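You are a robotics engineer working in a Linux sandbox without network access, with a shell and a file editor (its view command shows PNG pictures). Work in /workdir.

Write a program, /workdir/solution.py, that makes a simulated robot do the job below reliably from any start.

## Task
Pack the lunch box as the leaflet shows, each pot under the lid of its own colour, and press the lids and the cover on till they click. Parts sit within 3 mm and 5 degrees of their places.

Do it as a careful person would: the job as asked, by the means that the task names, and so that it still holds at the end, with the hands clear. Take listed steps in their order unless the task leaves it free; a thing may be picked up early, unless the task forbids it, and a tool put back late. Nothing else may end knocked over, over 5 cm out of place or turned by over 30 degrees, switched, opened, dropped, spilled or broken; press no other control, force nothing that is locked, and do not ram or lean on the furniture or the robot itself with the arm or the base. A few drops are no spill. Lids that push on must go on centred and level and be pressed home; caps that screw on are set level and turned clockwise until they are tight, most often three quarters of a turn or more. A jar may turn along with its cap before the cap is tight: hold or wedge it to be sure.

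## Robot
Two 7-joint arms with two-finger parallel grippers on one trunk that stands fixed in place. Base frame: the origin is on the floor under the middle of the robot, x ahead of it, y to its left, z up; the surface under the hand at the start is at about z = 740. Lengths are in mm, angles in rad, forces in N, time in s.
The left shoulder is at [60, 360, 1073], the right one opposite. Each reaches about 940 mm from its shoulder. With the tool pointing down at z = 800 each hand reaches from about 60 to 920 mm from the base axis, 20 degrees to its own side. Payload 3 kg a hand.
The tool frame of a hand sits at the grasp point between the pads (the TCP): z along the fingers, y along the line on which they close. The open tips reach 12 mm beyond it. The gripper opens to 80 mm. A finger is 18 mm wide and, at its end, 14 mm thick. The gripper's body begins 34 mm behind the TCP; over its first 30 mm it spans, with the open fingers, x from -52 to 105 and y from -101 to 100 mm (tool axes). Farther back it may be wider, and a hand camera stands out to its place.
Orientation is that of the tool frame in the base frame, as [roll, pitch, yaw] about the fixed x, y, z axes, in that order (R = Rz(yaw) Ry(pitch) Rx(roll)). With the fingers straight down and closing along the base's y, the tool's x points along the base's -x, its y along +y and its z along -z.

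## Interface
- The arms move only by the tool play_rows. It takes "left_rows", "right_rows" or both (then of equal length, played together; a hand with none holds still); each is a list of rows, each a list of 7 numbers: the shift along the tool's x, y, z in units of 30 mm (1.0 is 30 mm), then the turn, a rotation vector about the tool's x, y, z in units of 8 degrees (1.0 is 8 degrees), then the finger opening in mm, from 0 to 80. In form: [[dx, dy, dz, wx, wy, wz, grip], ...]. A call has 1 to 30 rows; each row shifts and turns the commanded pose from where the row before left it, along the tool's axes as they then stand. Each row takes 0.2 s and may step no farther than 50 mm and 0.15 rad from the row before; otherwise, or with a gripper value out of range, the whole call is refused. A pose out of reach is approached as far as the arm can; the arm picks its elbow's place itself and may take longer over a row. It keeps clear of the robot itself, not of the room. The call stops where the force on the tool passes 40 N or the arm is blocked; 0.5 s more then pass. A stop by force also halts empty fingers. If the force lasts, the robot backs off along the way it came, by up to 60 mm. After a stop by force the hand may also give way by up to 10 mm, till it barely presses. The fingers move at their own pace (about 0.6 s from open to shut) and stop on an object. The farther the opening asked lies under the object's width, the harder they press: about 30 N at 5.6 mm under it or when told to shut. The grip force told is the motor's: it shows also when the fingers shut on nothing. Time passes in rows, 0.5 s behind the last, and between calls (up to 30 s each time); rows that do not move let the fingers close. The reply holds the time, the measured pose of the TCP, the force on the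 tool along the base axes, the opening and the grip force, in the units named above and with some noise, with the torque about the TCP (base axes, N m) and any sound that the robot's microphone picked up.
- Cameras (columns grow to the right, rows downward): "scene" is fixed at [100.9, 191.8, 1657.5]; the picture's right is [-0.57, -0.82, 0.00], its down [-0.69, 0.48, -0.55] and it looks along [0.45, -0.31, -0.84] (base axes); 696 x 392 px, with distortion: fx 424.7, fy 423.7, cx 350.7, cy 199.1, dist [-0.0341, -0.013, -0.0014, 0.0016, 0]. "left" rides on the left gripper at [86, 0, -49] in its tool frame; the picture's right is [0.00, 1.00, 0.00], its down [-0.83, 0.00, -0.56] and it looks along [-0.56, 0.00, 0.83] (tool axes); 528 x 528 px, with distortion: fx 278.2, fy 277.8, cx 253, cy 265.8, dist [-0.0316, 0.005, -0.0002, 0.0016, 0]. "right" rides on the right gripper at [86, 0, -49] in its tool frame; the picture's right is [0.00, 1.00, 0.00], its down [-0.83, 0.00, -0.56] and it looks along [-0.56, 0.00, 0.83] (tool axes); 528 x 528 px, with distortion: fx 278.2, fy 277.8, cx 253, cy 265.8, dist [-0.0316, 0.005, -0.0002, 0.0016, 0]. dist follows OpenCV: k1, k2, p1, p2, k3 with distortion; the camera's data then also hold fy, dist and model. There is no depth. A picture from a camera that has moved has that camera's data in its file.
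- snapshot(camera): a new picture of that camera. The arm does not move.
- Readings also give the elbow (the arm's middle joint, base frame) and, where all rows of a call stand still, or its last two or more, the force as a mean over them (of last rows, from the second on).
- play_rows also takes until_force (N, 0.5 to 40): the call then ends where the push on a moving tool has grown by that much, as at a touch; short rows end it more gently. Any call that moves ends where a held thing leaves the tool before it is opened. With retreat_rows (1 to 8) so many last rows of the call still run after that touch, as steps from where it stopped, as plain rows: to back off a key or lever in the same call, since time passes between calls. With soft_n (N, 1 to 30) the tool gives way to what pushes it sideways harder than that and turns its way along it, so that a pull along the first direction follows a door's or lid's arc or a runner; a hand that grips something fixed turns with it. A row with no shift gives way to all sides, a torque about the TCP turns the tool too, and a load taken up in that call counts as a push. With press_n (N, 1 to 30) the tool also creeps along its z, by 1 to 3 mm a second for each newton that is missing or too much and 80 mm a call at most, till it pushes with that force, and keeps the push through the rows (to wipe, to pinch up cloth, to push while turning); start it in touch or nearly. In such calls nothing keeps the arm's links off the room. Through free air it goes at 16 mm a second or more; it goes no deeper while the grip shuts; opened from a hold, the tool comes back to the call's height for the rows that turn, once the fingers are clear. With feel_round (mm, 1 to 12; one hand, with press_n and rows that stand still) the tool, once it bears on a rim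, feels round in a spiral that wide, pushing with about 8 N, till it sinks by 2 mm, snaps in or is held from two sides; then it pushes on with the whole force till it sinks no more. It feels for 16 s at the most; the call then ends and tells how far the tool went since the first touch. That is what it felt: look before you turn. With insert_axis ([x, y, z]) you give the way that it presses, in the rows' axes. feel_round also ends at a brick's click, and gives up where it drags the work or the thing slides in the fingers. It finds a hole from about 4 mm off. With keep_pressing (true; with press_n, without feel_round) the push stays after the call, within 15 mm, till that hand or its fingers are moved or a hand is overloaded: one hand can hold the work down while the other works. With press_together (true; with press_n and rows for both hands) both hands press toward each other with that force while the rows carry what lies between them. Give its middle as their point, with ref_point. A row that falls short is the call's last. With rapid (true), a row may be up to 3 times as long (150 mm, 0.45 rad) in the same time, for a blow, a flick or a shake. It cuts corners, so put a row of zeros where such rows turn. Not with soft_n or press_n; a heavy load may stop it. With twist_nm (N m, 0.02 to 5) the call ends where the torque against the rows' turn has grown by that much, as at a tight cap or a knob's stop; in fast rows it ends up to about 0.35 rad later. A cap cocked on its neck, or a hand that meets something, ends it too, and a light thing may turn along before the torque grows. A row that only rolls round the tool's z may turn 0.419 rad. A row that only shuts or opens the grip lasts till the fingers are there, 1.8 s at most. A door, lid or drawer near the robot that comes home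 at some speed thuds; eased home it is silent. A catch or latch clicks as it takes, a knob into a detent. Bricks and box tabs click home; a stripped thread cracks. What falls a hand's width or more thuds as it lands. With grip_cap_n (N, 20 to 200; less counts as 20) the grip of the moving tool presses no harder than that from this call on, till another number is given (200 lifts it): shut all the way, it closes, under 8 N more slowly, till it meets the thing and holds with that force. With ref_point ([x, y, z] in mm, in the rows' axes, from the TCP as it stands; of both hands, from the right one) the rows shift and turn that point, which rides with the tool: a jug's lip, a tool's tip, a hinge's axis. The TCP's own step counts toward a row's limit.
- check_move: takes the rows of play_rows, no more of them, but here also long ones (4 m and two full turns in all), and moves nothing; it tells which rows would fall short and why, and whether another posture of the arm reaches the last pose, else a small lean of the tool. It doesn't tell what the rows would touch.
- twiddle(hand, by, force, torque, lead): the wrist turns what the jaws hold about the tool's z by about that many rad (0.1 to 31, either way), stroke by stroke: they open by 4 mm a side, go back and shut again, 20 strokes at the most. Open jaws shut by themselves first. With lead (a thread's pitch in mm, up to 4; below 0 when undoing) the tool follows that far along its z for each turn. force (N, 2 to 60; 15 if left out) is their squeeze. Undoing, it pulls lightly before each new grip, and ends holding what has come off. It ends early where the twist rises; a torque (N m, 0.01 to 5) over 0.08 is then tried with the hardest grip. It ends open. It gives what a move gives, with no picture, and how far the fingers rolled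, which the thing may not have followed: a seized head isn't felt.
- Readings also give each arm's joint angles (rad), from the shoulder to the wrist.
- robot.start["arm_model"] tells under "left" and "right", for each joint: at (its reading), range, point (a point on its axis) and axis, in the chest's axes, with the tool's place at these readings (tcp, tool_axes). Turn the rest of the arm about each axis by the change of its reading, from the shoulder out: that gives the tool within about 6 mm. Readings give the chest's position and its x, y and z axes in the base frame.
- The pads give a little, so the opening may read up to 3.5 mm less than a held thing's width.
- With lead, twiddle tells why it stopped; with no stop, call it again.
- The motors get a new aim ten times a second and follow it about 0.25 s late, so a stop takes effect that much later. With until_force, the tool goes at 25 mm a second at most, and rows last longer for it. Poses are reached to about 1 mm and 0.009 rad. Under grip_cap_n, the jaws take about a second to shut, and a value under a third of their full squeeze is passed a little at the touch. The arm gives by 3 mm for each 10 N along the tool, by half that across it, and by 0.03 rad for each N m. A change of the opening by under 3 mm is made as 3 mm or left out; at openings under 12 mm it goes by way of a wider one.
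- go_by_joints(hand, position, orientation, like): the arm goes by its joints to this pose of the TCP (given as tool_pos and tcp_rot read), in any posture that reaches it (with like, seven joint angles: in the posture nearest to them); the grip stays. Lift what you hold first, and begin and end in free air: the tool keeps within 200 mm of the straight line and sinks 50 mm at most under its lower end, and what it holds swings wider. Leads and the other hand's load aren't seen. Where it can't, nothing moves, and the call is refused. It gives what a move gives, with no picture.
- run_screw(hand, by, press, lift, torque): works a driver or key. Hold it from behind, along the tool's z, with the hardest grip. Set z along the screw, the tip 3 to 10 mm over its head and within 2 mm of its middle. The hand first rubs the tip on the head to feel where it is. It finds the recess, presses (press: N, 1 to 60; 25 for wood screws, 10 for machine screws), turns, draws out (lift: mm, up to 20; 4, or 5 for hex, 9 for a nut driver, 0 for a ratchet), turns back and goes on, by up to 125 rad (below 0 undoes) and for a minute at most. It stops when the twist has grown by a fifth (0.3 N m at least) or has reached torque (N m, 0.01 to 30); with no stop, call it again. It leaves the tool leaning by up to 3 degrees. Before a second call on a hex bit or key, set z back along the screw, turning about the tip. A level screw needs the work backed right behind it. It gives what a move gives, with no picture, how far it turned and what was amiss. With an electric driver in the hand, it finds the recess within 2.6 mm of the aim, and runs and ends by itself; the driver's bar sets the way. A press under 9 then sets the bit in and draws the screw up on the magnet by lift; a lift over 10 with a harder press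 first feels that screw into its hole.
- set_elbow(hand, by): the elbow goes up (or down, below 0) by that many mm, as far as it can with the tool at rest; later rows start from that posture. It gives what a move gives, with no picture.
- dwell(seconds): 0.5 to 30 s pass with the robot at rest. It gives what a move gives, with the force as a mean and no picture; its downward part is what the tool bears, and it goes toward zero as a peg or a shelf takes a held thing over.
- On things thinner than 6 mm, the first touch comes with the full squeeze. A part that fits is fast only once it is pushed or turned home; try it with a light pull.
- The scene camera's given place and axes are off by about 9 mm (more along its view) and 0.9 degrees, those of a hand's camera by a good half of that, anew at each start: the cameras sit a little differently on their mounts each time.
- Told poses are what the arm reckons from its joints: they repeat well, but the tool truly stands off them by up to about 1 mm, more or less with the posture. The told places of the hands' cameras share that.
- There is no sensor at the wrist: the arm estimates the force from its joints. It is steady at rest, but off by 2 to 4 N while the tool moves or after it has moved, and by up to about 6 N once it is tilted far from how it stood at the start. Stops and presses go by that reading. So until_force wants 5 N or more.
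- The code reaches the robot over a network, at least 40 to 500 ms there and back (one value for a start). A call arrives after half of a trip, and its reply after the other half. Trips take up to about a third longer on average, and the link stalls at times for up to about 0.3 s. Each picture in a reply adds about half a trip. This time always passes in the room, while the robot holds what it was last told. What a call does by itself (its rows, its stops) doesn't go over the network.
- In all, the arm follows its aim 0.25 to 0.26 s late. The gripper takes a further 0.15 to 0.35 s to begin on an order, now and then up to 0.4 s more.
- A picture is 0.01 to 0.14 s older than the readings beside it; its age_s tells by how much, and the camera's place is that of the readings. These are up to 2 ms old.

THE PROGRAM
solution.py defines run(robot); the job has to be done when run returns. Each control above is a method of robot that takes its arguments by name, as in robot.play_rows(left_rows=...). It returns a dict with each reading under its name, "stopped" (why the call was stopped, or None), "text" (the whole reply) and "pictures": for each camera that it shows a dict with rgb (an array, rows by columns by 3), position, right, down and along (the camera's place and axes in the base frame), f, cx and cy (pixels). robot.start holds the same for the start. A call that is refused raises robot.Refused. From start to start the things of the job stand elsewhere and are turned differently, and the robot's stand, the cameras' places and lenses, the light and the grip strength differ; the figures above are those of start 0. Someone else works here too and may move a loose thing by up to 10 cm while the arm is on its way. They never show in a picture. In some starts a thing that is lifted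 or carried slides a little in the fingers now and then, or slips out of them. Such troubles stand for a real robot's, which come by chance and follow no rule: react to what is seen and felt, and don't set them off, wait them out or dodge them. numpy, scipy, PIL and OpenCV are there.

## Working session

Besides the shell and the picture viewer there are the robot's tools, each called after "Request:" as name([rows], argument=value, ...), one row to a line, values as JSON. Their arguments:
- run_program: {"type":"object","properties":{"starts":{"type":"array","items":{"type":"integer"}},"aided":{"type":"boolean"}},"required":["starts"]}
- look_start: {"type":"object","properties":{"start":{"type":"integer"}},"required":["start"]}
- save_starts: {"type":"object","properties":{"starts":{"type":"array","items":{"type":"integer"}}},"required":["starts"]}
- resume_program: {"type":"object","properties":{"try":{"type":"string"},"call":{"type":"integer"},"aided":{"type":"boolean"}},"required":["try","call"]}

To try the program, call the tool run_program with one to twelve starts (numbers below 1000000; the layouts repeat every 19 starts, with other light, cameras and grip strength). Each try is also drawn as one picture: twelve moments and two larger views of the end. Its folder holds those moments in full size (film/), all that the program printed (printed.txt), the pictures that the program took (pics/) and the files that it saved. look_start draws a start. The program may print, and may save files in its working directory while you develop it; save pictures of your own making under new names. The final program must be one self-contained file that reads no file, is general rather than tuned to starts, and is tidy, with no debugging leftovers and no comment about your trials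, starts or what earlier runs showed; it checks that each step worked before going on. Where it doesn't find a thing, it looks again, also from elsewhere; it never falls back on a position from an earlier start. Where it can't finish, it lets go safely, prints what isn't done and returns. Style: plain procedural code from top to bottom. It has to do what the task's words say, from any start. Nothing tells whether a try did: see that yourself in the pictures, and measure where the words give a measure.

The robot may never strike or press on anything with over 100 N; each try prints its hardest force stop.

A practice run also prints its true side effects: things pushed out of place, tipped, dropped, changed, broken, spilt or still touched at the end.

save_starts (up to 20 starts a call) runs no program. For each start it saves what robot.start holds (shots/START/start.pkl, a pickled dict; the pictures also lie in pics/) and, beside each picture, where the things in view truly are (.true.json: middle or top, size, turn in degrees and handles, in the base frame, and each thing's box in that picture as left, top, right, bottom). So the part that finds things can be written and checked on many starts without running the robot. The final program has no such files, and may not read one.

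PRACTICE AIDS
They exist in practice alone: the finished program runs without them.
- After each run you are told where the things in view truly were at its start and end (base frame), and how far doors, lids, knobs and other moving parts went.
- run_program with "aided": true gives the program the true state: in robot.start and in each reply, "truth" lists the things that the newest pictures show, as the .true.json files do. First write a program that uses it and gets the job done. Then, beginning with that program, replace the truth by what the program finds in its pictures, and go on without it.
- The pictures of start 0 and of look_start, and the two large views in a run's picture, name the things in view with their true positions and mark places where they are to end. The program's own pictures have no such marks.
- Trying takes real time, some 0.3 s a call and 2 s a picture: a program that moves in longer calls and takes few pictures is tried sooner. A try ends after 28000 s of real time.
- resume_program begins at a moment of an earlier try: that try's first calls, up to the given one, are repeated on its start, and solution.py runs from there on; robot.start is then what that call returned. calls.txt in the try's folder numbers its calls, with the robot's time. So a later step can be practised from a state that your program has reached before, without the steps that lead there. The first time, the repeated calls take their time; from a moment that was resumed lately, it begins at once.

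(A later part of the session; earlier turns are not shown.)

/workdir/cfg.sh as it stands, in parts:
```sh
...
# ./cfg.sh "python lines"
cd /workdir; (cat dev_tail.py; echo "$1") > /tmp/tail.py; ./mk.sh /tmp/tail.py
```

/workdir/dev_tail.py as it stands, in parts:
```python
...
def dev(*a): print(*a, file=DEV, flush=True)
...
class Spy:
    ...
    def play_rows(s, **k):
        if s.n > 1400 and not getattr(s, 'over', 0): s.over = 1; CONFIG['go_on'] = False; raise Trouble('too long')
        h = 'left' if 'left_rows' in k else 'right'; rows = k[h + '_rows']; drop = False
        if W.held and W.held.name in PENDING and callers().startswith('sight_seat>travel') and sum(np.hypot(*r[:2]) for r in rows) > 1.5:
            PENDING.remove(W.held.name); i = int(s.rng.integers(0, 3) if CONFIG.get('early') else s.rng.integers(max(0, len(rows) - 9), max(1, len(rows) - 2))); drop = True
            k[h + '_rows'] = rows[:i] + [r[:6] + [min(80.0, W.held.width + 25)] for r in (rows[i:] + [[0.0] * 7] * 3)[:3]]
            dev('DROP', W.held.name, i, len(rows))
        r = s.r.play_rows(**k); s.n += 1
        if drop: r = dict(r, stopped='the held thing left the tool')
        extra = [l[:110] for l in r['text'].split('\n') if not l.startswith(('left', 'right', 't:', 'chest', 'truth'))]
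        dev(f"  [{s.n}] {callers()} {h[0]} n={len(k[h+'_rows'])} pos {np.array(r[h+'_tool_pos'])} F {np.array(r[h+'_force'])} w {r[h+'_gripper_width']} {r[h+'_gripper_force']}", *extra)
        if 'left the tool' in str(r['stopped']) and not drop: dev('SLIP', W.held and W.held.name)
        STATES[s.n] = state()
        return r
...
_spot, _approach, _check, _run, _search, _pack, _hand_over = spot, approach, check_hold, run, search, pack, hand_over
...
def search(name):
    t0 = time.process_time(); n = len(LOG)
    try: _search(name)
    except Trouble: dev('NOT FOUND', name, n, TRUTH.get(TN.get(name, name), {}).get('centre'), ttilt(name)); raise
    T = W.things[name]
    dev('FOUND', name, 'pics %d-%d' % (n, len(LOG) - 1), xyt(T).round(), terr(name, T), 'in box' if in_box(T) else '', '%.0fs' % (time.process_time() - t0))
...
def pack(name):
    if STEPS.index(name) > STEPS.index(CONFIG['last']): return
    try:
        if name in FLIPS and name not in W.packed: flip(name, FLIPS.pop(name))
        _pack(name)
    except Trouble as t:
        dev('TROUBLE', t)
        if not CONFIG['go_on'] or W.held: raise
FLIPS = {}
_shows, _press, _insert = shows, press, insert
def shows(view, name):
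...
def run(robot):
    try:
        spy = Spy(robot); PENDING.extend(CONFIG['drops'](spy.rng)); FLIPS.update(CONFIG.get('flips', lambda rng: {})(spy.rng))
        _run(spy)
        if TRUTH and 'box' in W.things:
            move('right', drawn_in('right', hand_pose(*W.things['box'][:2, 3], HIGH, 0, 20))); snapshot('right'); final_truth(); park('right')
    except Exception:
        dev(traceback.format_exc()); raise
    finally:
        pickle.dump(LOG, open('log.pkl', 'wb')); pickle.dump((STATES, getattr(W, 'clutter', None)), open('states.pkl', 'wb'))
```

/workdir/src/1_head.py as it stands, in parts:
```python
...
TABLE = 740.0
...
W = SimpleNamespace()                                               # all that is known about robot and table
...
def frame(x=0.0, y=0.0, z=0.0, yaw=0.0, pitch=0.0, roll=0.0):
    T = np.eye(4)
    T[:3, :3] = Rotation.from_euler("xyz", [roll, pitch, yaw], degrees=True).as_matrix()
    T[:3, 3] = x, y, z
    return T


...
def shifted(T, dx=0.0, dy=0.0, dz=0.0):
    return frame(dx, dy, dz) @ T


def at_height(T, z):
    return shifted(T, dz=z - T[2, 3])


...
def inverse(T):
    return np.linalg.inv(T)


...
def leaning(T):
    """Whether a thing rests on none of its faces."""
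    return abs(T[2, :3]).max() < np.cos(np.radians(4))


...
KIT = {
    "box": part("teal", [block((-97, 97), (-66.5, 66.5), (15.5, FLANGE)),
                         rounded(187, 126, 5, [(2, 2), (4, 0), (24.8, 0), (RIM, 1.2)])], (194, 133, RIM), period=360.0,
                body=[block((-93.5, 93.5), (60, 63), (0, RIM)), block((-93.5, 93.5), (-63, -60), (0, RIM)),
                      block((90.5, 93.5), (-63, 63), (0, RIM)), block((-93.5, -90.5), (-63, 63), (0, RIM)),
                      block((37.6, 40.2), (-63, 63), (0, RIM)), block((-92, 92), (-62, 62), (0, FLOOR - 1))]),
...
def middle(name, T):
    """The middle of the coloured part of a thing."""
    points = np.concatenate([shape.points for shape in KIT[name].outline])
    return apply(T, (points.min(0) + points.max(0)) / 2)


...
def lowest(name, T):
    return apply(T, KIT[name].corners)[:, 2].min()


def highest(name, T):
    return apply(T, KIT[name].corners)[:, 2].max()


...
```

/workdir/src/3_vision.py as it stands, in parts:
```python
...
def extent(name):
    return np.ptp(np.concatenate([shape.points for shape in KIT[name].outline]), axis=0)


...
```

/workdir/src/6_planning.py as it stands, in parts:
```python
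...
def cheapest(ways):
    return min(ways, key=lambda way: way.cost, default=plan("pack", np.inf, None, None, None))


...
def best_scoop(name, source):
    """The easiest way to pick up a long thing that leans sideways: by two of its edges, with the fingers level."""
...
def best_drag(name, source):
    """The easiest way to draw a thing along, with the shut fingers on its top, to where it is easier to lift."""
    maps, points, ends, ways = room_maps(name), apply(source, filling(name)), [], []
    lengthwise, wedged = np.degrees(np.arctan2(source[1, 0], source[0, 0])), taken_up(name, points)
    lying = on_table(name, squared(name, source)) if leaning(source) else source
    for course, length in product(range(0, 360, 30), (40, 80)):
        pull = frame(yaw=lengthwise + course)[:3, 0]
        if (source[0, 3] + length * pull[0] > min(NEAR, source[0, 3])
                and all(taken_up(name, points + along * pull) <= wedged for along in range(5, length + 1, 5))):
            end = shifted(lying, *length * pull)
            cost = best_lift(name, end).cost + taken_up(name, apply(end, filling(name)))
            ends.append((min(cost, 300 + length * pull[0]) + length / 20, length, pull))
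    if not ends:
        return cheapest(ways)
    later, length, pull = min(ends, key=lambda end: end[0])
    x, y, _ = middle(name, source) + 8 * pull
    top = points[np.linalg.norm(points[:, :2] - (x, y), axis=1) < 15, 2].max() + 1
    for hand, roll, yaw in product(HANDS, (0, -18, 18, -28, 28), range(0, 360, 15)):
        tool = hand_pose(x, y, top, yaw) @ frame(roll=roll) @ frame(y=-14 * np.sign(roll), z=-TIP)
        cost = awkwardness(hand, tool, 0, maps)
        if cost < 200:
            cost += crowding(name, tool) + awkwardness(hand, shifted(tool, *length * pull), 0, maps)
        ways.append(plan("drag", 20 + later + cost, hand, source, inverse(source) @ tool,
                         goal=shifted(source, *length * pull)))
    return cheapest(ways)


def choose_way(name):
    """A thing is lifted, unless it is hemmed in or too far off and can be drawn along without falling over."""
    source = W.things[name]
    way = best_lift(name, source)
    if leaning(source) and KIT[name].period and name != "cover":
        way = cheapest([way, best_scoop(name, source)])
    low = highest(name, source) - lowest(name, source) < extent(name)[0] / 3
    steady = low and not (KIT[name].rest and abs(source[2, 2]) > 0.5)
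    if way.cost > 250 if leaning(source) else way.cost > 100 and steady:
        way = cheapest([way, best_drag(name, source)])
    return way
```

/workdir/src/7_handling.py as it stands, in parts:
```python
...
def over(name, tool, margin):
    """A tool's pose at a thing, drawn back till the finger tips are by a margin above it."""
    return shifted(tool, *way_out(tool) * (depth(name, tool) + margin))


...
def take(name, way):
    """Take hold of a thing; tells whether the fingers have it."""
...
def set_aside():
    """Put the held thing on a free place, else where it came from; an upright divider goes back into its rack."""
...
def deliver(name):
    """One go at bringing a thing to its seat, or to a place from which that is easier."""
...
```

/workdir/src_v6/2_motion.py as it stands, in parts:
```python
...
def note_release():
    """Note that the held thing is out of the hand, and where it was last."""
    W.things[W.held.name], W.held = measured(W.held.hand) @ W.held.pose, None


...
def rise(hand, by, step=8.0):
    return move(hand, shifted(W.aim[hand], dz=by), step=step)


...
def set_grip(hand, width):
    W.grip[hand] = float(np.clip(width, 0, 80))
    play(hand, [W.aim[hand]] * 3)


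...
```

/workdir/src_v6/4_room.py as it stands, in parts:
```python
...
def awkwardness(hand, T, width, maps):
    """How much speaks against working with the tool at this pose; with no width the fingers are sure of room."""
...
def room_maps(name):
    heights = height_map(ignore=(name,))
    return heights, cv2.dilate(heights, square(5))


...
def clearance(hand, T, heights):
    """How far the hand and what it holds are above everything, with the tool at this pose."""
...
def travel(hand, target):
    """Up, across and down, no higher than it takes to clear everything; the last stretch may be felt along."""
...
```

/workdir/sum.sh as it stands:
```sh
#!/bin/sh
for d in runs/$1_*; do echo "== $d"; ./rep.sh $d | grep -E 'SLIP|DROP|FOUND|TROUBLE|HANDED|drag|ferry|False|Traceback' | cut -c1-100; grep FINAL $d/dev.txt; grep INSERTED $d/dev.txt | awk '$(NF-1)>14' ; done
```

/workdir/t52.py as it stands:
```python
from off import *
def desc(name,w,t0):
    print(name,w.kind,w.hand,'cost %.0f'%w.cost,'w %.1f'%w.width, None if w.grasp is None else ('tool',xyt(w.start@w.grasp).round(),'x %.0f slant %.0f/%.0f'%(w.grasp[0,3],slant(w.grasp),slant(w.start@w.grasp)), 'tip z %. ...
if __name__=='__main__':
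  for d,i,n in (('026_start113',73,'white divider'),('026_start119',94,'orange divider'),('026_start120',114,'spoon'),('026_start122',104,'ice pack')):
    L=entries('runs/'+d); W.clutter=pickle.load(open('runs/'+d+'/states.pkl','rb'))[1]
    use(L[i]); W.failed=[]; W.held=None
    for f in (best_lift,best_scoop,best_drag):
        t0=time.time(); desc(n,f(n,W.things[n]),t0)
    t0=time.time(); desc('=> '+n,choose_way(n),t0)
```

```bash
cd /workdir && python3 - <<'EOF'
def sub(f, a, b):
    s = open(f).read(); assert s.count(a) == 1, (f, a, s.count(a)); open(f, 'w').write(s.replace(a, b))
p = 'src/6_planning.py'
sub(p, '''    x, y, _ = middle(name, source) + 8 * pull
    top = points[np.linalg.norm(points[:, :2] - (x, y), axis=1) < 15, 2].max() + 1
''', '''    centre = middle(name, source)
    x, y, _ = centre + pull * (max(-20, ((points - centre) @ pull).min()) if leaning(source) else 8)
    distances = np.linalg.norm(points[:, :2] - (x, y), axis=1)
    top = points[distances < distances.min() + 12, 2].max() + 1
''')
sub(p, '''    if leaning(source) and KIT[name].period and name != "cover":
        way = cheapest([way, best_scoop(name, source)])
    low = highest(name, source) - lowest(name, source) < extent(name)[0] / 3
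    steady = low and not (KIT[name].rest and abs(source[2, 2]) > 0.5)
    if way.cost > 250 if leaning(source) else way.cost > 100 and steady:
        way = cheapest([way, best_drag(name, source)])
    return way''', '''    if leaning(source):
        if KIT[name].period and name != "cover":
            way = cheapest([way, best_scoop(name, source)])
        worth_dragging = way.cost > 250
    else:
        low = highest(name, source) - lowest(name, source) < extent(name)[0] / 3
        worth_dragging = way.cost > 100 and low and not (KIT[name].rest and abs(source[2, 2]) > 0.5)
    return cheapest([way, best_drag(name, source)]) if worth_dragging else way''')
sub(p, '"""A thing is lifted, unless it is hemmed in or too far off and can be drawn along without falling over."""',
       '"""A thing is lifted; one that is hemmed in or too far off is drawn along, unless that would topple it."""')
d = 'dev_tail.py'
sub(d, "if s.n > 1400 and", "if s.n > CONFIG.get('limit', 1400) and")
sub(d, "        _pack(name)\n", "        if name in LEANS and name not in W.packed: LEANS.remove(name); lean_it(name)\n        _pack(name)\n")
sub(d, "FLIPS = {}\n", '''FLIPS = {}; LEANS = []
def lean_it(name):
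    W.failed = []; rng = W.robot.rng
    try:
        for _ in range(4):
            way = choose_way(name)
            if way.kind != 'pack' or way.second is not None: deliver(name); continue
            if take(name, way): break
        else: return
        rise(way.hand, 24, step=4); grasp = inverse(W.held.pose); maps = room_maps(name); L, B, _ = KIT[name].size
        for _ in range(200):
            base = 'rack' if 'rack' in W.things and rng.random() < (0.5 if KIT[name].rest else 0.2) else 'box'
            a, b = np.array(KIT[base].size[:2]) / 2; k = rng.integers(4)
            if k % 2: a, b = b, a
            yaw = rng.choice([90 + rng.normal() * 10, rng.uniform(0, 180)]) + 180 * rng.integers(2)
            half = abs(np.cos(np.radians(yaw))) * L / 2 + abs(np.sin(np.radians(yaw))) * B / 2
            T = W.things[base] @ frame(yaw=90 * k) @ frame(a + max(half, 12) * rng.uniform(0.1, 0.7), b * rng.uniform(-1, 1), 0, yaw)
            T = at_height(T, TABLE + 20)
            T = shifted(T, dz=max(0, 4 - clearance(way.hand, T @ grasp, maps[0])))
            if T[2, 3] < TABLE + 58 and T[0, 3] > 420 and awkwardness(way.hand, T @ grasp, 0, maps) < 6: break
        else: return set_aside()
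        travel(way.hand, T @ grasp); held = W.held; note_release(); set_grip(held.hand, held.width + 25); rise(held.hand, 60)
        dev('DROP lean', name, base)
    except Slipped: rise(W.hand, 40)
    search(name)
''')
sub(d, "FLIPS.update(CONFIG.get('flips', lambda rng: {})(spy.rng))", "FLIPS.update(CONFIG.get('flips', lambda rng: {})(spy.rng)); LEANS.extend(CONFIG.get('leans', lambda rng: [])(spy.rng))")
EOF
sed -i 's/drag|ferry/drag|ferry|scoop/' sum.sh
python3 t52.py | grep '=>'; python3 t42.py | tail -1; python3 lint.py
./cfg.sh "CONFIG.update(go_on=True, limit=1900, leans=lambda rng: ['white divider', 'orange divider', 'ice pack', 'spoon', str(rng.choice(STEPS[6:10]))])"
```

```text
=> white divider scoop right cost 179 w 29.8 ('tool', array([ 566., -250.,  757.,  138.]), 'x 25 slant 61/0', 'tip z 5.2')   0.1s
=> orange divider scoop right cost 178 w 30.4 ('tool', array([ 639., -148.,  752.,  142.]), 'x 24 slant 117/0', 'tip z 0.1')   0.1s
=> spoon scoop right cost 174 w 17.0 ('tool', array([552., -67., 774.,  -2.]), 'x -6 slant 53/0', 'tip z 21.6')   0.1s
=> ice pack drag right cost 22 w 0.0 ('tool', array([ 673., -159.,  806.,   60.]), 'x 0 slant 38/0', 'tip z 53.9')  [39.72 -4.72] 1.7s
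white divider drag right cost 98 w 0.0 ('tool', array([ 504., -238.,  756.,   60.]), 'slant 90/0')  0.4s
unused ['run']
best_drag shadows ['centre'] unused [] undefined []
long []
```

```bash
cd /workdir && sed -i 's/    centre = middle(name, source)/    hub = middle(name, source)/; s/x, y, _ = centre + pull \* (max(-20, ((points - centre) @ pull)/x, y, _ = hub + pull * (max(-20, ((points - hub) @ pull)/' src/6_planning.py && python3 lint.py; ./cfg.sh "CONFIG.update(go_on=True, limit=1900, leans=lambda rng: ['white divider', 'orange divider', 'ice pack', 'spoon', str(rng.choice(STEPS[6:10]))])"; grep -n 'hub' solution.py
```

```text
unused ['run']
long []
1261:    hub = middle(name, source)
1262:    x, y, _ = hub + pull * (max(-20, ((points - hub) @ pull).min()) if leaning(source) else 8)
```

Request:
run_program(starts=[124,125,126,127,128,129,130,131], aided=true)

```text
start 124: the program ran to its end; ended at 2414 s after 1252 calls; force stops 3, the hardest at 40 N; side effects: none; picture: runs/027_start124/film.png
truly, at the start (base frame, mm): lunch box middle [677.0, -212.0, 753.0], turned -8.0 degrees; white divider middle [513.0, -430.0, 760.0], turned -81.0 degrees; orange divider middle [554.0, -423.0, 760.0], turned -81.0 degrees; red pot middle [536.0, 21.0, 761.0], turned 91.0 degrees; yellow pot middle [342.0, 55.0, 761.0], turned -135.0 degrees; green pot middle [443.0, 19.0, 761.0], turned 97.0 degrees; blue pot middle [718.0, 34.0, 761.0], turned -147.0 degrees; ice pack middle [394.0, -442.0, 757.0], turned 24.0 degrees; picnic spoon middle [456.0, -288.0, 746.0], turned -136.0 degrees; red lid middle [472.0, -133.0, 746.0], turned -25.0 degrees; yellow lid middle [732.0, 135.0, 746.0], turned 73.0 degrees; green lid middle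 [589.0, -65.0, 746.0], turned 62.0 degrees; blue lid middle [856.0, 82.0, 746.0], turned 135.0 degrees; lunch box cover middle [699.0, -465.0, 768.0], turned -117.0 degrees; dome nut middle [592.0, 235.0, 751.0], turned -90.0 degrees; crank grip middle [650.0, 183.0, 758.0], turned -90.0 degrees
truly, at the end (base frame, mm): lunch box middle [678.0, -212.0, 753.0], turned -8.0 degrees; white divider middle [435.0, -348.0, 742.0], turned -76.0 degrees; orange divider middle [652.0, -208.0, 760.0], turned -98.0 degrees; red pot middle [622.0, -173.0, 765.0], turned 38.0 degrees; yellow pot middle [689.0, -182.0, 765.0], turned 158.0 degrees; green pot middle [614.0, -234.0, 765.0], turned 45.0 degrees; blue pot middle [679.0, -244.0, 765.0], turned 174.0 degrees; ice pack middle [741.0, -220.0, 761.0], turned -8.0 degrees; picnic spoon middle [743.0, -223.0, 779.0], turned -9.0 degrees; red lid middle [622.0, -173.0, 783.0], turned -154.0 degrees; yellow lid middle [689.0, -182.0, 783.0], turned 19.0 degrees; green lid middle [614.0, -234.0, 783.0], turned 25.0 degrees; blue lid middle [679.0, -244.0, 783.0], turned 40.0 degrees; lunch box cover middle [678.0, -212.0, 787.0], turned 172.0 degrees; napkin middle [423.0, -699.0, 759.0], its own corners [[512.0, -659.0, 741.0], [508.0, -757.0, 744.0], [405.0, -792.0, 741.0], [366.0, -588.0, 743.0]], 25% lying open; slotted block middle [533.0, -426.0, 746.0], turned -81.0 degrees

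start 125: the program ran to its end; ended at 1518 s after 881 calls; force stops 3, the hardest at 40 N; side effects: none; picture: runs/027_start125/film.png
truly, at the start (base frame, mm): lunch box middle [630.0, -80.0, 753.0], turned -90.0 degrees; white divider middle [495.0, -285.0, 760.0], turned -104.0 degrees; orange divider middle [535.0, -295.0, 760.0], turned -104.0 degrees; red pot middle [371.0, -142.0, 761.0], turned 49.0 degrees; yellow pot middle [459.0, -21.0, 761.0], turned -13.0 degrees; green pot middle [465.0, -107.0, 761.0], turned -142.0 degrees; blue pot middle [633.0, 80.0, 761.0], turned 127.0 degrees; ice pack middle [613.0, -273.0, 757.0], turned 9.0 degrees; picnic spoon middle [526.0, -414.0, 746.0], turned 104.0 degrees; red lid middle [798.0, 230.0, 746.0], turned -142.0 degrees; yellow lid middle [589.0, 200.0, 746.0], turned -25.0 degrees; green lid middle [757.0, -68.0, 746.0], turned 43.0 degrees; blue lid middle [350.0, 179.0, 746.0], turned 55.0 degrees; lunch box cover middle [732.0, -308.0, 768.0], turned -90.0 degrees; dome nut middle [592.0, 335.0, 751.0], turned -90.0 degrees; grinding cone middle [530.0, 335.0, 753.0], turned -90.0 degrees
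truly, at the end (base frame, mm): lunch box middle [630.0, -79.0, 753.0], turned -90.0 degrees; white divider middle [630.0, -52.0, 760.0], turned -90.0 degrees; orange divider middle [563.0, -194.0, 742.0], turned -177.0 degrees; red pot middle [662.0, -19.0, 765.0], turned 20.0 degrees; yellow pot middle [661.0, -86.0, 765.0], turned -53.0 degrees; green pot middle [599.0, -20.0, 765.0], turned -172.0 degrees; blue pot middle [599.0, -86.0, 765.0], turned 97.0 degrees; ice pack middle [632.0, -144.0, 761.0], turned -90.0 degrees; picnic spoon middle [630.0, -145.0, 779.0], turned -90.0 degrees; red lid middle [662.0, -19.0, 783.0], turned 58.0 degrees; yellow lid middle [661.0, -86.0, 783.0], turned 9.0 degrees; green lid middle [599.0, -20.0, 783.0], turned 81.0 degrees; blue lid middle [599.0, -86.0, 783.0], turned -5.0 degrees; lunch box cover middle [630.0, -79.0, 787.0], turned -90.0 degrees; napkin middle [423.0, -599.0, 759.0], its own corners [[512.0, -559.0, 741.0], [508.0, -657.0, 744.0], [405.0, -692.0, 741.0], [366.0, -488.0, 743.0]], 25% lying open; thumb nut middle [530.0, 460.0, 746.0], turned -90.0 degrees

start 126: the program ran to its end; ended at 1578 s after 861 calls; force stops 1, the hardest at 40 N; side effects: none; picture: runs/027_start126/film.png
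truly, at the start (base frame, mm): lunch box middle [614.0, -50.0, 753.0], turned -83.0 degrees; white divider middle [505.0, -277.0, 760.0], turned -90.0 degrees; orange divider middle [547.0, -277.0, 760.0], turned -90.0 degrees; red pot middle [446.0, 9.0, 761.0], turned -24.0 degrees; yellow pot middle [394.0, 94.0, 761.0], turned 56.0 degrees; green pot middle [453.0, -144.0, 761.0], turned -7.0 degrees; blue pot middle [555.0, 147.0, 761.0], turned 97.0 degrees; ice pack middle [623.0, -302.0, 757.0], turned -1.0 degrees; picnic spoon middle [589.0, -435.0, 746.0], turned 18.0 degrees; red lid middle [894.0, 192.0, 746.0], turned 5.0 degrees; yellow lid middle [756.0, -3.0, 746.0], turned 135.0 degrees; green lid middle [679.0, 135.0, 746.0], turned 6.0 degrees; blue lid middle [765.0, 121.0, 746.0], turned 100.0 degrees; lunch box cover middle [734.0, -304.0, 768.0], turned -90.0 degrees; slotted block middle [526.0, -277.0, 746.0], turned -90.0 degrees; grinding cone middle [530.0, 335.0, 753.0], turned -90.0 degrees
truly, at the end (base frame, mm): lunch box middle [615.0, -50.0, 753.0], turned -83.0 degrees; white divider middle [612.0, -23.0, 760.0], turned -83.0 degrees; orange divider middle [612.0, -24.0, 760.0], turned -173.0 degrees; yellow pot middle [646.0, -51.0, 765.0], turned 3.0 degrees; green pot middle [577.0, 5.0, 765.0], turned -23.0 degrees; blue pot middle [585.0, -60.0, 765.0], turned 60.0 degrees; ice pack middle [624.0, -114.0, 761.0], turned 97.0 degrees; picnic spoon middle [623.0, -114.0, 779.0], turned -83.0 degrees; yellow lid middle [646.0, -51.0, 783.0], turned 151.0 degrees; green lid middle [577.0, 5.0, 783.0], turned 99.0 degrees; blue lid middle [585.0, -60.0, 783.0], turned 34.0 degrees; lunch box cover middle [615.0, -50.0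, 787.0], turned -83.0 degrees; napkin middle [423.0, -599.0, 759.0], its own corners [[512.0, -559.0, 741.0], [508.0, -657.0, 744.0], [405.0, -692.0, 741.0], [366.0, -488.0, 743.0]], 25% lying open; pillar middle [659.0, 450.0, 781.0], turned -90.0 degrees; mill case middle [690.0, 585.0, 825.0], turned -90.0 degrees; pillar middle [715.0, 450.0, 781.0], turned -90.0 degrees

start 127: the program ran to its end; ended at 1633 s after 904 calls; force stops 1, the hardest at 40 N; side effects: none; picture: runs/027_start127/film.png
truly, at the start (base frame, mm): lunch box middle [684.0, -193.0, 753.0], turned 5.0 degrees; white divider middle [544.0, -405.0, 760.0], turned -75.0 degrees; orange divider middle [584.0, -395.0, 760.0], turned -75.0 degrees; red pot middle [817.0, 55.0, 761.0], turned -71.0 degrees; yellow pot middle [435.0, -16.0, 761.0], turned 95.0 degrees; green pot middle [474.0, -219.0, 761.0], turned 112.0 degrees; blue pot middle [482.0, -119.0, 761.0], turned 121.0 degrees; ice pack middle [388.0, -221.0, 757.0], turned 167.0 degrees; picnic spoon middle [556.0, -525.0, 746.0], turned -74.0 degrees; red lid middle [692.0, 110.0, 746.0], turned -66.0 degrees; yellow lid middle [800.0, -58.0, 746.0], turned 1.0 degrees; green lid middle [501.0, 128.0, 746.0], turned -27.0 degrees; blue lid middle [600.0, 4.0, 746.0], turned 166.0 degrees; lunch box cover middle [757.0, -391.0, 768.0], turned -94.0 degrees; crank grip middle [700.0, 183.0, 758.0], turned -90.0 degrees; grinding cone middle [580.0, 235.0, 753.0], turned -90.0 degrees
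truly, at the end (base frame, mm): lunch box middle [684.0, -194.0, 753.0], turned 5.0 degrees; white divider middle [658.0, -196.0, 760.0], turned 5.0 degrees; orange divider middle [658.0, -196.0, 760.0], turned -85.0 degrees; red pot middle [622.0, -167.0, 765.0], turned -158.0 degrees; yellow pot middle [687.0, -163.0, 765.0], turned 53.0 degrees; green pot middle [628.0, -230.0, 765.0], turned 148.0 degrees; blue pot middle [693.0, -225.0, 765.0], turned 103.0 degrees; ice pack middle [751.0, -187.0, 761.0], turned 5.0 degrees; picnic spoon middle [750.0, -188.0, 779.0], turned 5.0 degrees; red lid middle [622.0, -167.0, 783.0], turned -134.0 degrees; yellow lid middle [687.0, -163.0, 783.0], turned 58.0 degrees; green lid middle [628.0, -230.0, 783.0], turned -72.0 degrees; blue lid middle [693.0, -225.0, 783.0], turned 138.0 degrees; lunch box cover middle [684.0, -194.0, 787.0], turned -175.0 degrees; napkin middle [473.0, -699.0, 759.0], its own corners [[562.0, -659.0, 741.0], [558.0, -757.0, 744.0], [455.0, -792.0, 741.0], [416.0, -588.0, 743.0]], 25% lying open; slotted block middle [564.0, -400.0, 746.0], turned -75.0 degrees

start 128: the program ran to its end; ended at 1833 s after 1023 calls; force stops 0; side effects: none; picture: runs/027_start128/film.png
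truly, at the start (base frame, mm): lunch box middle [612.0, -124.0, 753.0], turned 18.0 degrees; white divider middle [560.0, -357.0, 760.0], turned -80.0 degrees; orange divider middle [601.0, -349.0, 760.0], turned -80.0 degrees; red pot middle [719.0, 69.0, 761.0], turned -94.0 degrees; yellow pot middle [634.0, 115.0, 761.0], turned -41.0 degrees; green pot middle [522.0, 16.0, 761.0], turned -169.0 degrees; blue pot middle [640.0, 203.0, 761.0], turned -52.0 degrees; ice pack middle [723.0, -303.0, 757.0], turned -1.0 degrees; picnic spoon middle [691.0, -429.0, 746.0], turned -12.0 degrees; red lid middle [803.0, 125.0, 746.0], turned 176.0 degrees; yellow lid middle [844.0, -56.0, 746.0], turned -123.0 degrees; green lid middle [839.0, 28.0, 746.0], turned 179.0 degrees; blue lid middle [794.0, -155.0, 746.0], turned -36.0 degrees; lunch box cover middle [832.0, -358.0, 768.0], turned -90.0 degrees; slotted block middle [580.0, -353.0, 746.0], turned -80.0 degrees; grinding cone middle [630.0, 285.0, 753.0], turned -90.0 degrees
truly, at the end (base frame, mm): lunch box middle [613.0, -125.0, 753.0], turned 18.0 degrees; white divider middle [588.0, -133.0, 760.0], turned -162.0 degrees; orange divider middle [588.0, -133.0, 760.0], turned 108.0 degrees; red pot middle [546.0, -114.0, 765.0], turned -150.0 degrees; yellow pot middle [609.0, -94.0, 765.0], turned -68.0 degrees; green pot middle [566.0, -173.0, 765.0], turned 164.0 degrees; blue pot middle [629.0, -152.0, 765.0], turned -112.0 degrees; ice pack middle [674.0, -105.0, 761.0], turned -162.0 degrees; picnic spoon middle [674.0, -106.0, 779.0], turned 18.0 degrees; red lid middle [546.0, -114.0, 783.0], turned -172.0 degrees; yellow lid middle [609.0, -94.0, 783.0], turned -137.0 degrees; green lid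 middle [566.0, -173.0, 783.0], turned 95.0 degrees; blue lid middle [629.0, -152.0, 783.0], turned -40.0 degrees; lunch box cover middle [613.0, -125.0, 787.0], turned -162.0 degrees; napkin middle [523.0, -649.0, 759.0], its own corners [[612.0, -609.0, 741.0], [608.0, -707.0, 744.0], [505.0, -742.0, 741.0], [466.0, -538.0, 743.0]], 25% lying open; slotted block middle [583.0, -352.0, 746.0], turned -82.0 degrees

start 129: the program ran to its end; ended at 2268 s after 1180 calls; force stops 1, the hardest at 40 N; side effects: none; picture: runs/027_start129/film.png
truly, at the start (base frame, mm): lunch box middle [630.0, -230.0, 753.0], turned -90.0 degrees; white divider middle [462.0, -412.0, 760.0], turned -112.0 degrees; orange divider middle [501.0, -428.0, 760.0], turned -112.0 degrees; red pot middle [661.0, 21.0, 761.0], turned 78.0 degrees; yellow pot middle [330.0, -68.0, 761.0], turned -107.0 degrees; green pot middle [761.0, 34.0, 761.0], turned -53.0 degrees; blue pot middle [492.0, -242.0, 761.0], turned -165.0 degrees; ice pack middle [622.0, -466.0, 757.0], turned -2.0 degrees; picnic spoon middle [535.0, -593.0, 746.0], turned -178.0 degrees; red lid middle [465.0, 52.0, 746.0], turned -49.0 degrees; yellow lid middle [749.0, -291.0, 746.0], turned -72.0 degrees; green lid middle [772.0, -187.0, 746.0], turned 61.0 degrees; blue lid middle [572.0, 53.0, 746.0], turned -55.0 degrees; lunch box cover middle [736.0, -451.0, 768.0], turned -86.0 degrees; crank grip middle [650.0, 133.0, 758.0], turned -90.0 degrees; dome nut middle [592.0, 185.0, 751.0], turned -90.0 degrees
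truly, at the end (base frame, mm): lunch box middle [625.0, -228.0, 753.0], turned -94.0 degrees; white divider middle [626.0, -202.0, 760.0], turned -94.0 degrees; orange divider middle [626.0, -202.0, 760.0], turned 176.0 degrees; red pot middle [660.0, -170.0, 765.0], turned 37.0 degrees; yellow pot middle [656.0, -236.0, 765.0], turned -153.0 degrees; green pot middle [597.0, -168.0, 765.0], turned -123.0 degrees; blue pot middle [593.0, -233.0, 765.0], turned 177.0 degrees; ice pack middle [620.0, -293.0, 761.0], turned 86.0 degrees; picnic spoon middle [620.0, -295.0, 779.0], turned -94.0 degrees; red lid middle [660.0, -170.0, 783.0], turned -98.0 degrees; yellow lid middle [656.0, -236.0, 783.0], turned 10.0 degrees; green lid middle [597.0, -168.0, 783.0], turned 1.0 degrees; blue lid middle [593.0, -233.0, 783.0], turned -102.0 degrees; lunch box cover middle [625.0, -228.0, 787.0], turned -94.0 degrees; napkin middle [423.0, -749.0, 759.0], its own corners [[512.0, -709.0, 741.0], [508.0, -807.0, 744.0], [405.0, -842.0, 741.0], [366.0, -638.0, 743.0]], 25% lying open; slotted block middle [481.0, -420.0, 746.0], turned -112.0 degrees

start 130: the program ran to its end; ended at 1506 s after 829 calls; force stops 0; side effects: none; picture: runs/027_start130/film.png
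truly, at the start (base frame, mm): lunch box middle [630.0, -230.0, 753.0], turned -90.0 degrees; white divider middle [487.0, -438.0, 760.0], turned -86.0 degrees; orange divider middle [529.0, -435.0, 760.0], turned -86.0 degrees; red pot middle [372.0, -148.0, 761.0], turned 153.0 degrees; yellow pot middle [640.0, -47.0, 761.0], turned 26.0 degrees; green pot middle [465.0, -277.0, 761.0], turned -11.0 degrees; blue pot middle [480.0, -167.0, 761.0], turned 46.0 degrees; ice pack middle [612.0, -454.0, 757.0], turned 7.0 degrees; picnic spoon middle [395.0, -576.0, 746.0], turned -70.0 degrees; red lid middle [699.0, 60.0, 746.0], turned -33.0 degrees; yellow lid middle [750.0, -267.0, 746.0], turned -163.0 degrees; green lid middle [533.0, 9.0, 746.0], turned -167.0 degrees; blue lid middle [812.0, 46.0, 746.0], turned -57.0 degrees; lunch box cover middle [732.0, -458.0, 768.0], turned -90.0 degrees; slotted block middle [508.0, -437.0, 746.0], turned -86.0 degrees; crank grip middle [650.0, 133.0, 758.0], turned -90.0 degrees
truly, at the end (base frame, mm): lunch box middle [632.0, -229.0, 753.0], turned -89.0 degrees; white divider middle [689.0, -351.0, 742.0], turned 4.0 degrees; orange divider middle [632.0, -203.0, 760.0], turned 1.0 degrees; red pot middle [662.0, -169.0, 765.0], turned 126.0 degrees; yellow pot middle [663.0, -234.0, 765.0], turned -10.0 degrees; green pot middle [599.0, -170.0, 765.0], turned -17.0 degrees; blue pot middle [601.0, -236.0, 765.0], turned 18.0 degrees; ice pack middle [634.0, -295.0, 761.0], turned -89.0 degrees; picnic spoon middle [633.0, -293.0, 779.0], turned -90.0 degrees; red lid middle [662.0, -169.0, 783.0], turned 43.0 degrees; yellow lid middle [663.0, -234.0, 783.0], turned -120.0 degrees; green lid middle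 [599.0, -170.0, 783.0], turned 161.0 degrees; blue lid middle [601.0, -236.0, 783.0], turned -158.0 degrees; lunch box cover middle [632.0, -229.0, 787.0], turned -89.0 degrees; napkin middle [423.0, -749.0, 759.0], its own corners [[512.0, -709.0, 741.0], [508.0, -807.0, 744.0], [405.0, -842.0, 741.0], [366.0, -638.0, 743.0]], 25% lying open; slotted block middle [508.0, -437.0, 746.0], turned -86.0 degrees

start 131: the program ran to its end; ended at 1423 s after 792 calls; force stops 1, the hardest at 40 N; side effects: none; picture: runs/027_start131/film.png
truly, at the start (base frame, mm): lunch box middle [686.0, -180.0, 753.0], turned -76.0 degrees; white divider middle [477.0, -362.0, 760.0], turned -87.0 degrees; orange divider middle [519.0, -359.0, 760.0], turned -87.0 degrees; red pot middle [428.0, -117.0, 761.0], turned -77.0 degrees; yellow pot middle [517.0, -123.0, 761.0], turned 179.0 degrees; green pot middle [532.0, 94.0, 761.0], turned -95.0 degrees; blue pot middle [459.0, 10.0, 761.0], turned 124.0 degrees; ice pack middle [604.0, -375.0, 757.0], turned -2.0 degrees; picnic spoon middle [495.0, -490.0, 746.0], turned 79.0 degrees; red lid middle [573.0, 2.0, 746.0], turned 13.0 degrees; yellow lid middle [733.0, -12.0, 746.0], turned -81.0 degrees; green lid middle [489.0, -230.0, 746.0], turned -139.0 degrees; blue lid middle [656.0, 94.0, 746.0], turned 62.0 degrees; lunch box cover middle [737.0, -409.0, 768.0], turned -84.0 degrees; dome nut middle [592.0, 235.0, 751.0], turned -90.0 degrees; crank grip middle [650.0, 183.0, 758.0], turned -90.0 degrees
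truly, at the end (base frame, mm): lunch box middle [687.0, -179.0, 753.0], turned -76.0 degrees; white divider middle [681.0, -154.0, 760.0], turned -77.0 degrees; orange divider middle [681.0, -154.0, 760.0], turned -166.0 degrees; red pot middle [703.0, -114.0, 765.0], turned -62.0 degrees; yellow pot middle [719.0, -179.0, 765.0], turned 162.0 degrees; green pot middle [642.0, -130.0, 765.0], turned -127.0 degrees; blue pot middle [658.0, -192.0, 765.0], turned 93.0 degrees; ice pack middle [703.0, -242.0, 761.0], turned 104.0 degrees; picnic spoon middle [701.0, -243.0, 779.0], turned -77.0 degrees; red lid middle [703.0, -114.0, 783.0], turned -3.0 degrees; yellow lid middle [719.0, -179.0, 783.0], turned -98.0 degrees; blue lid middle [658.0, -192.0, 783.0], turned -89.0 degrees; lunch box cover middle [687.0, -179.0, 787.0], turned -76.0 degrees; napkin middle [423.0, -699.0, 759.0], its own corners [[512.0, -659.0, 741.0], [508.0, -757.0, 744.0], [405.0, -792.0, 741.0], [366.0, -588.0, 743.0]], 25% lying open; thumb nut middle [530.0, 360.0, 746.0], turned -90.0 degrees; slotted block middle [498.0, -360.0, 746.0], turned -87.0 degrees
```

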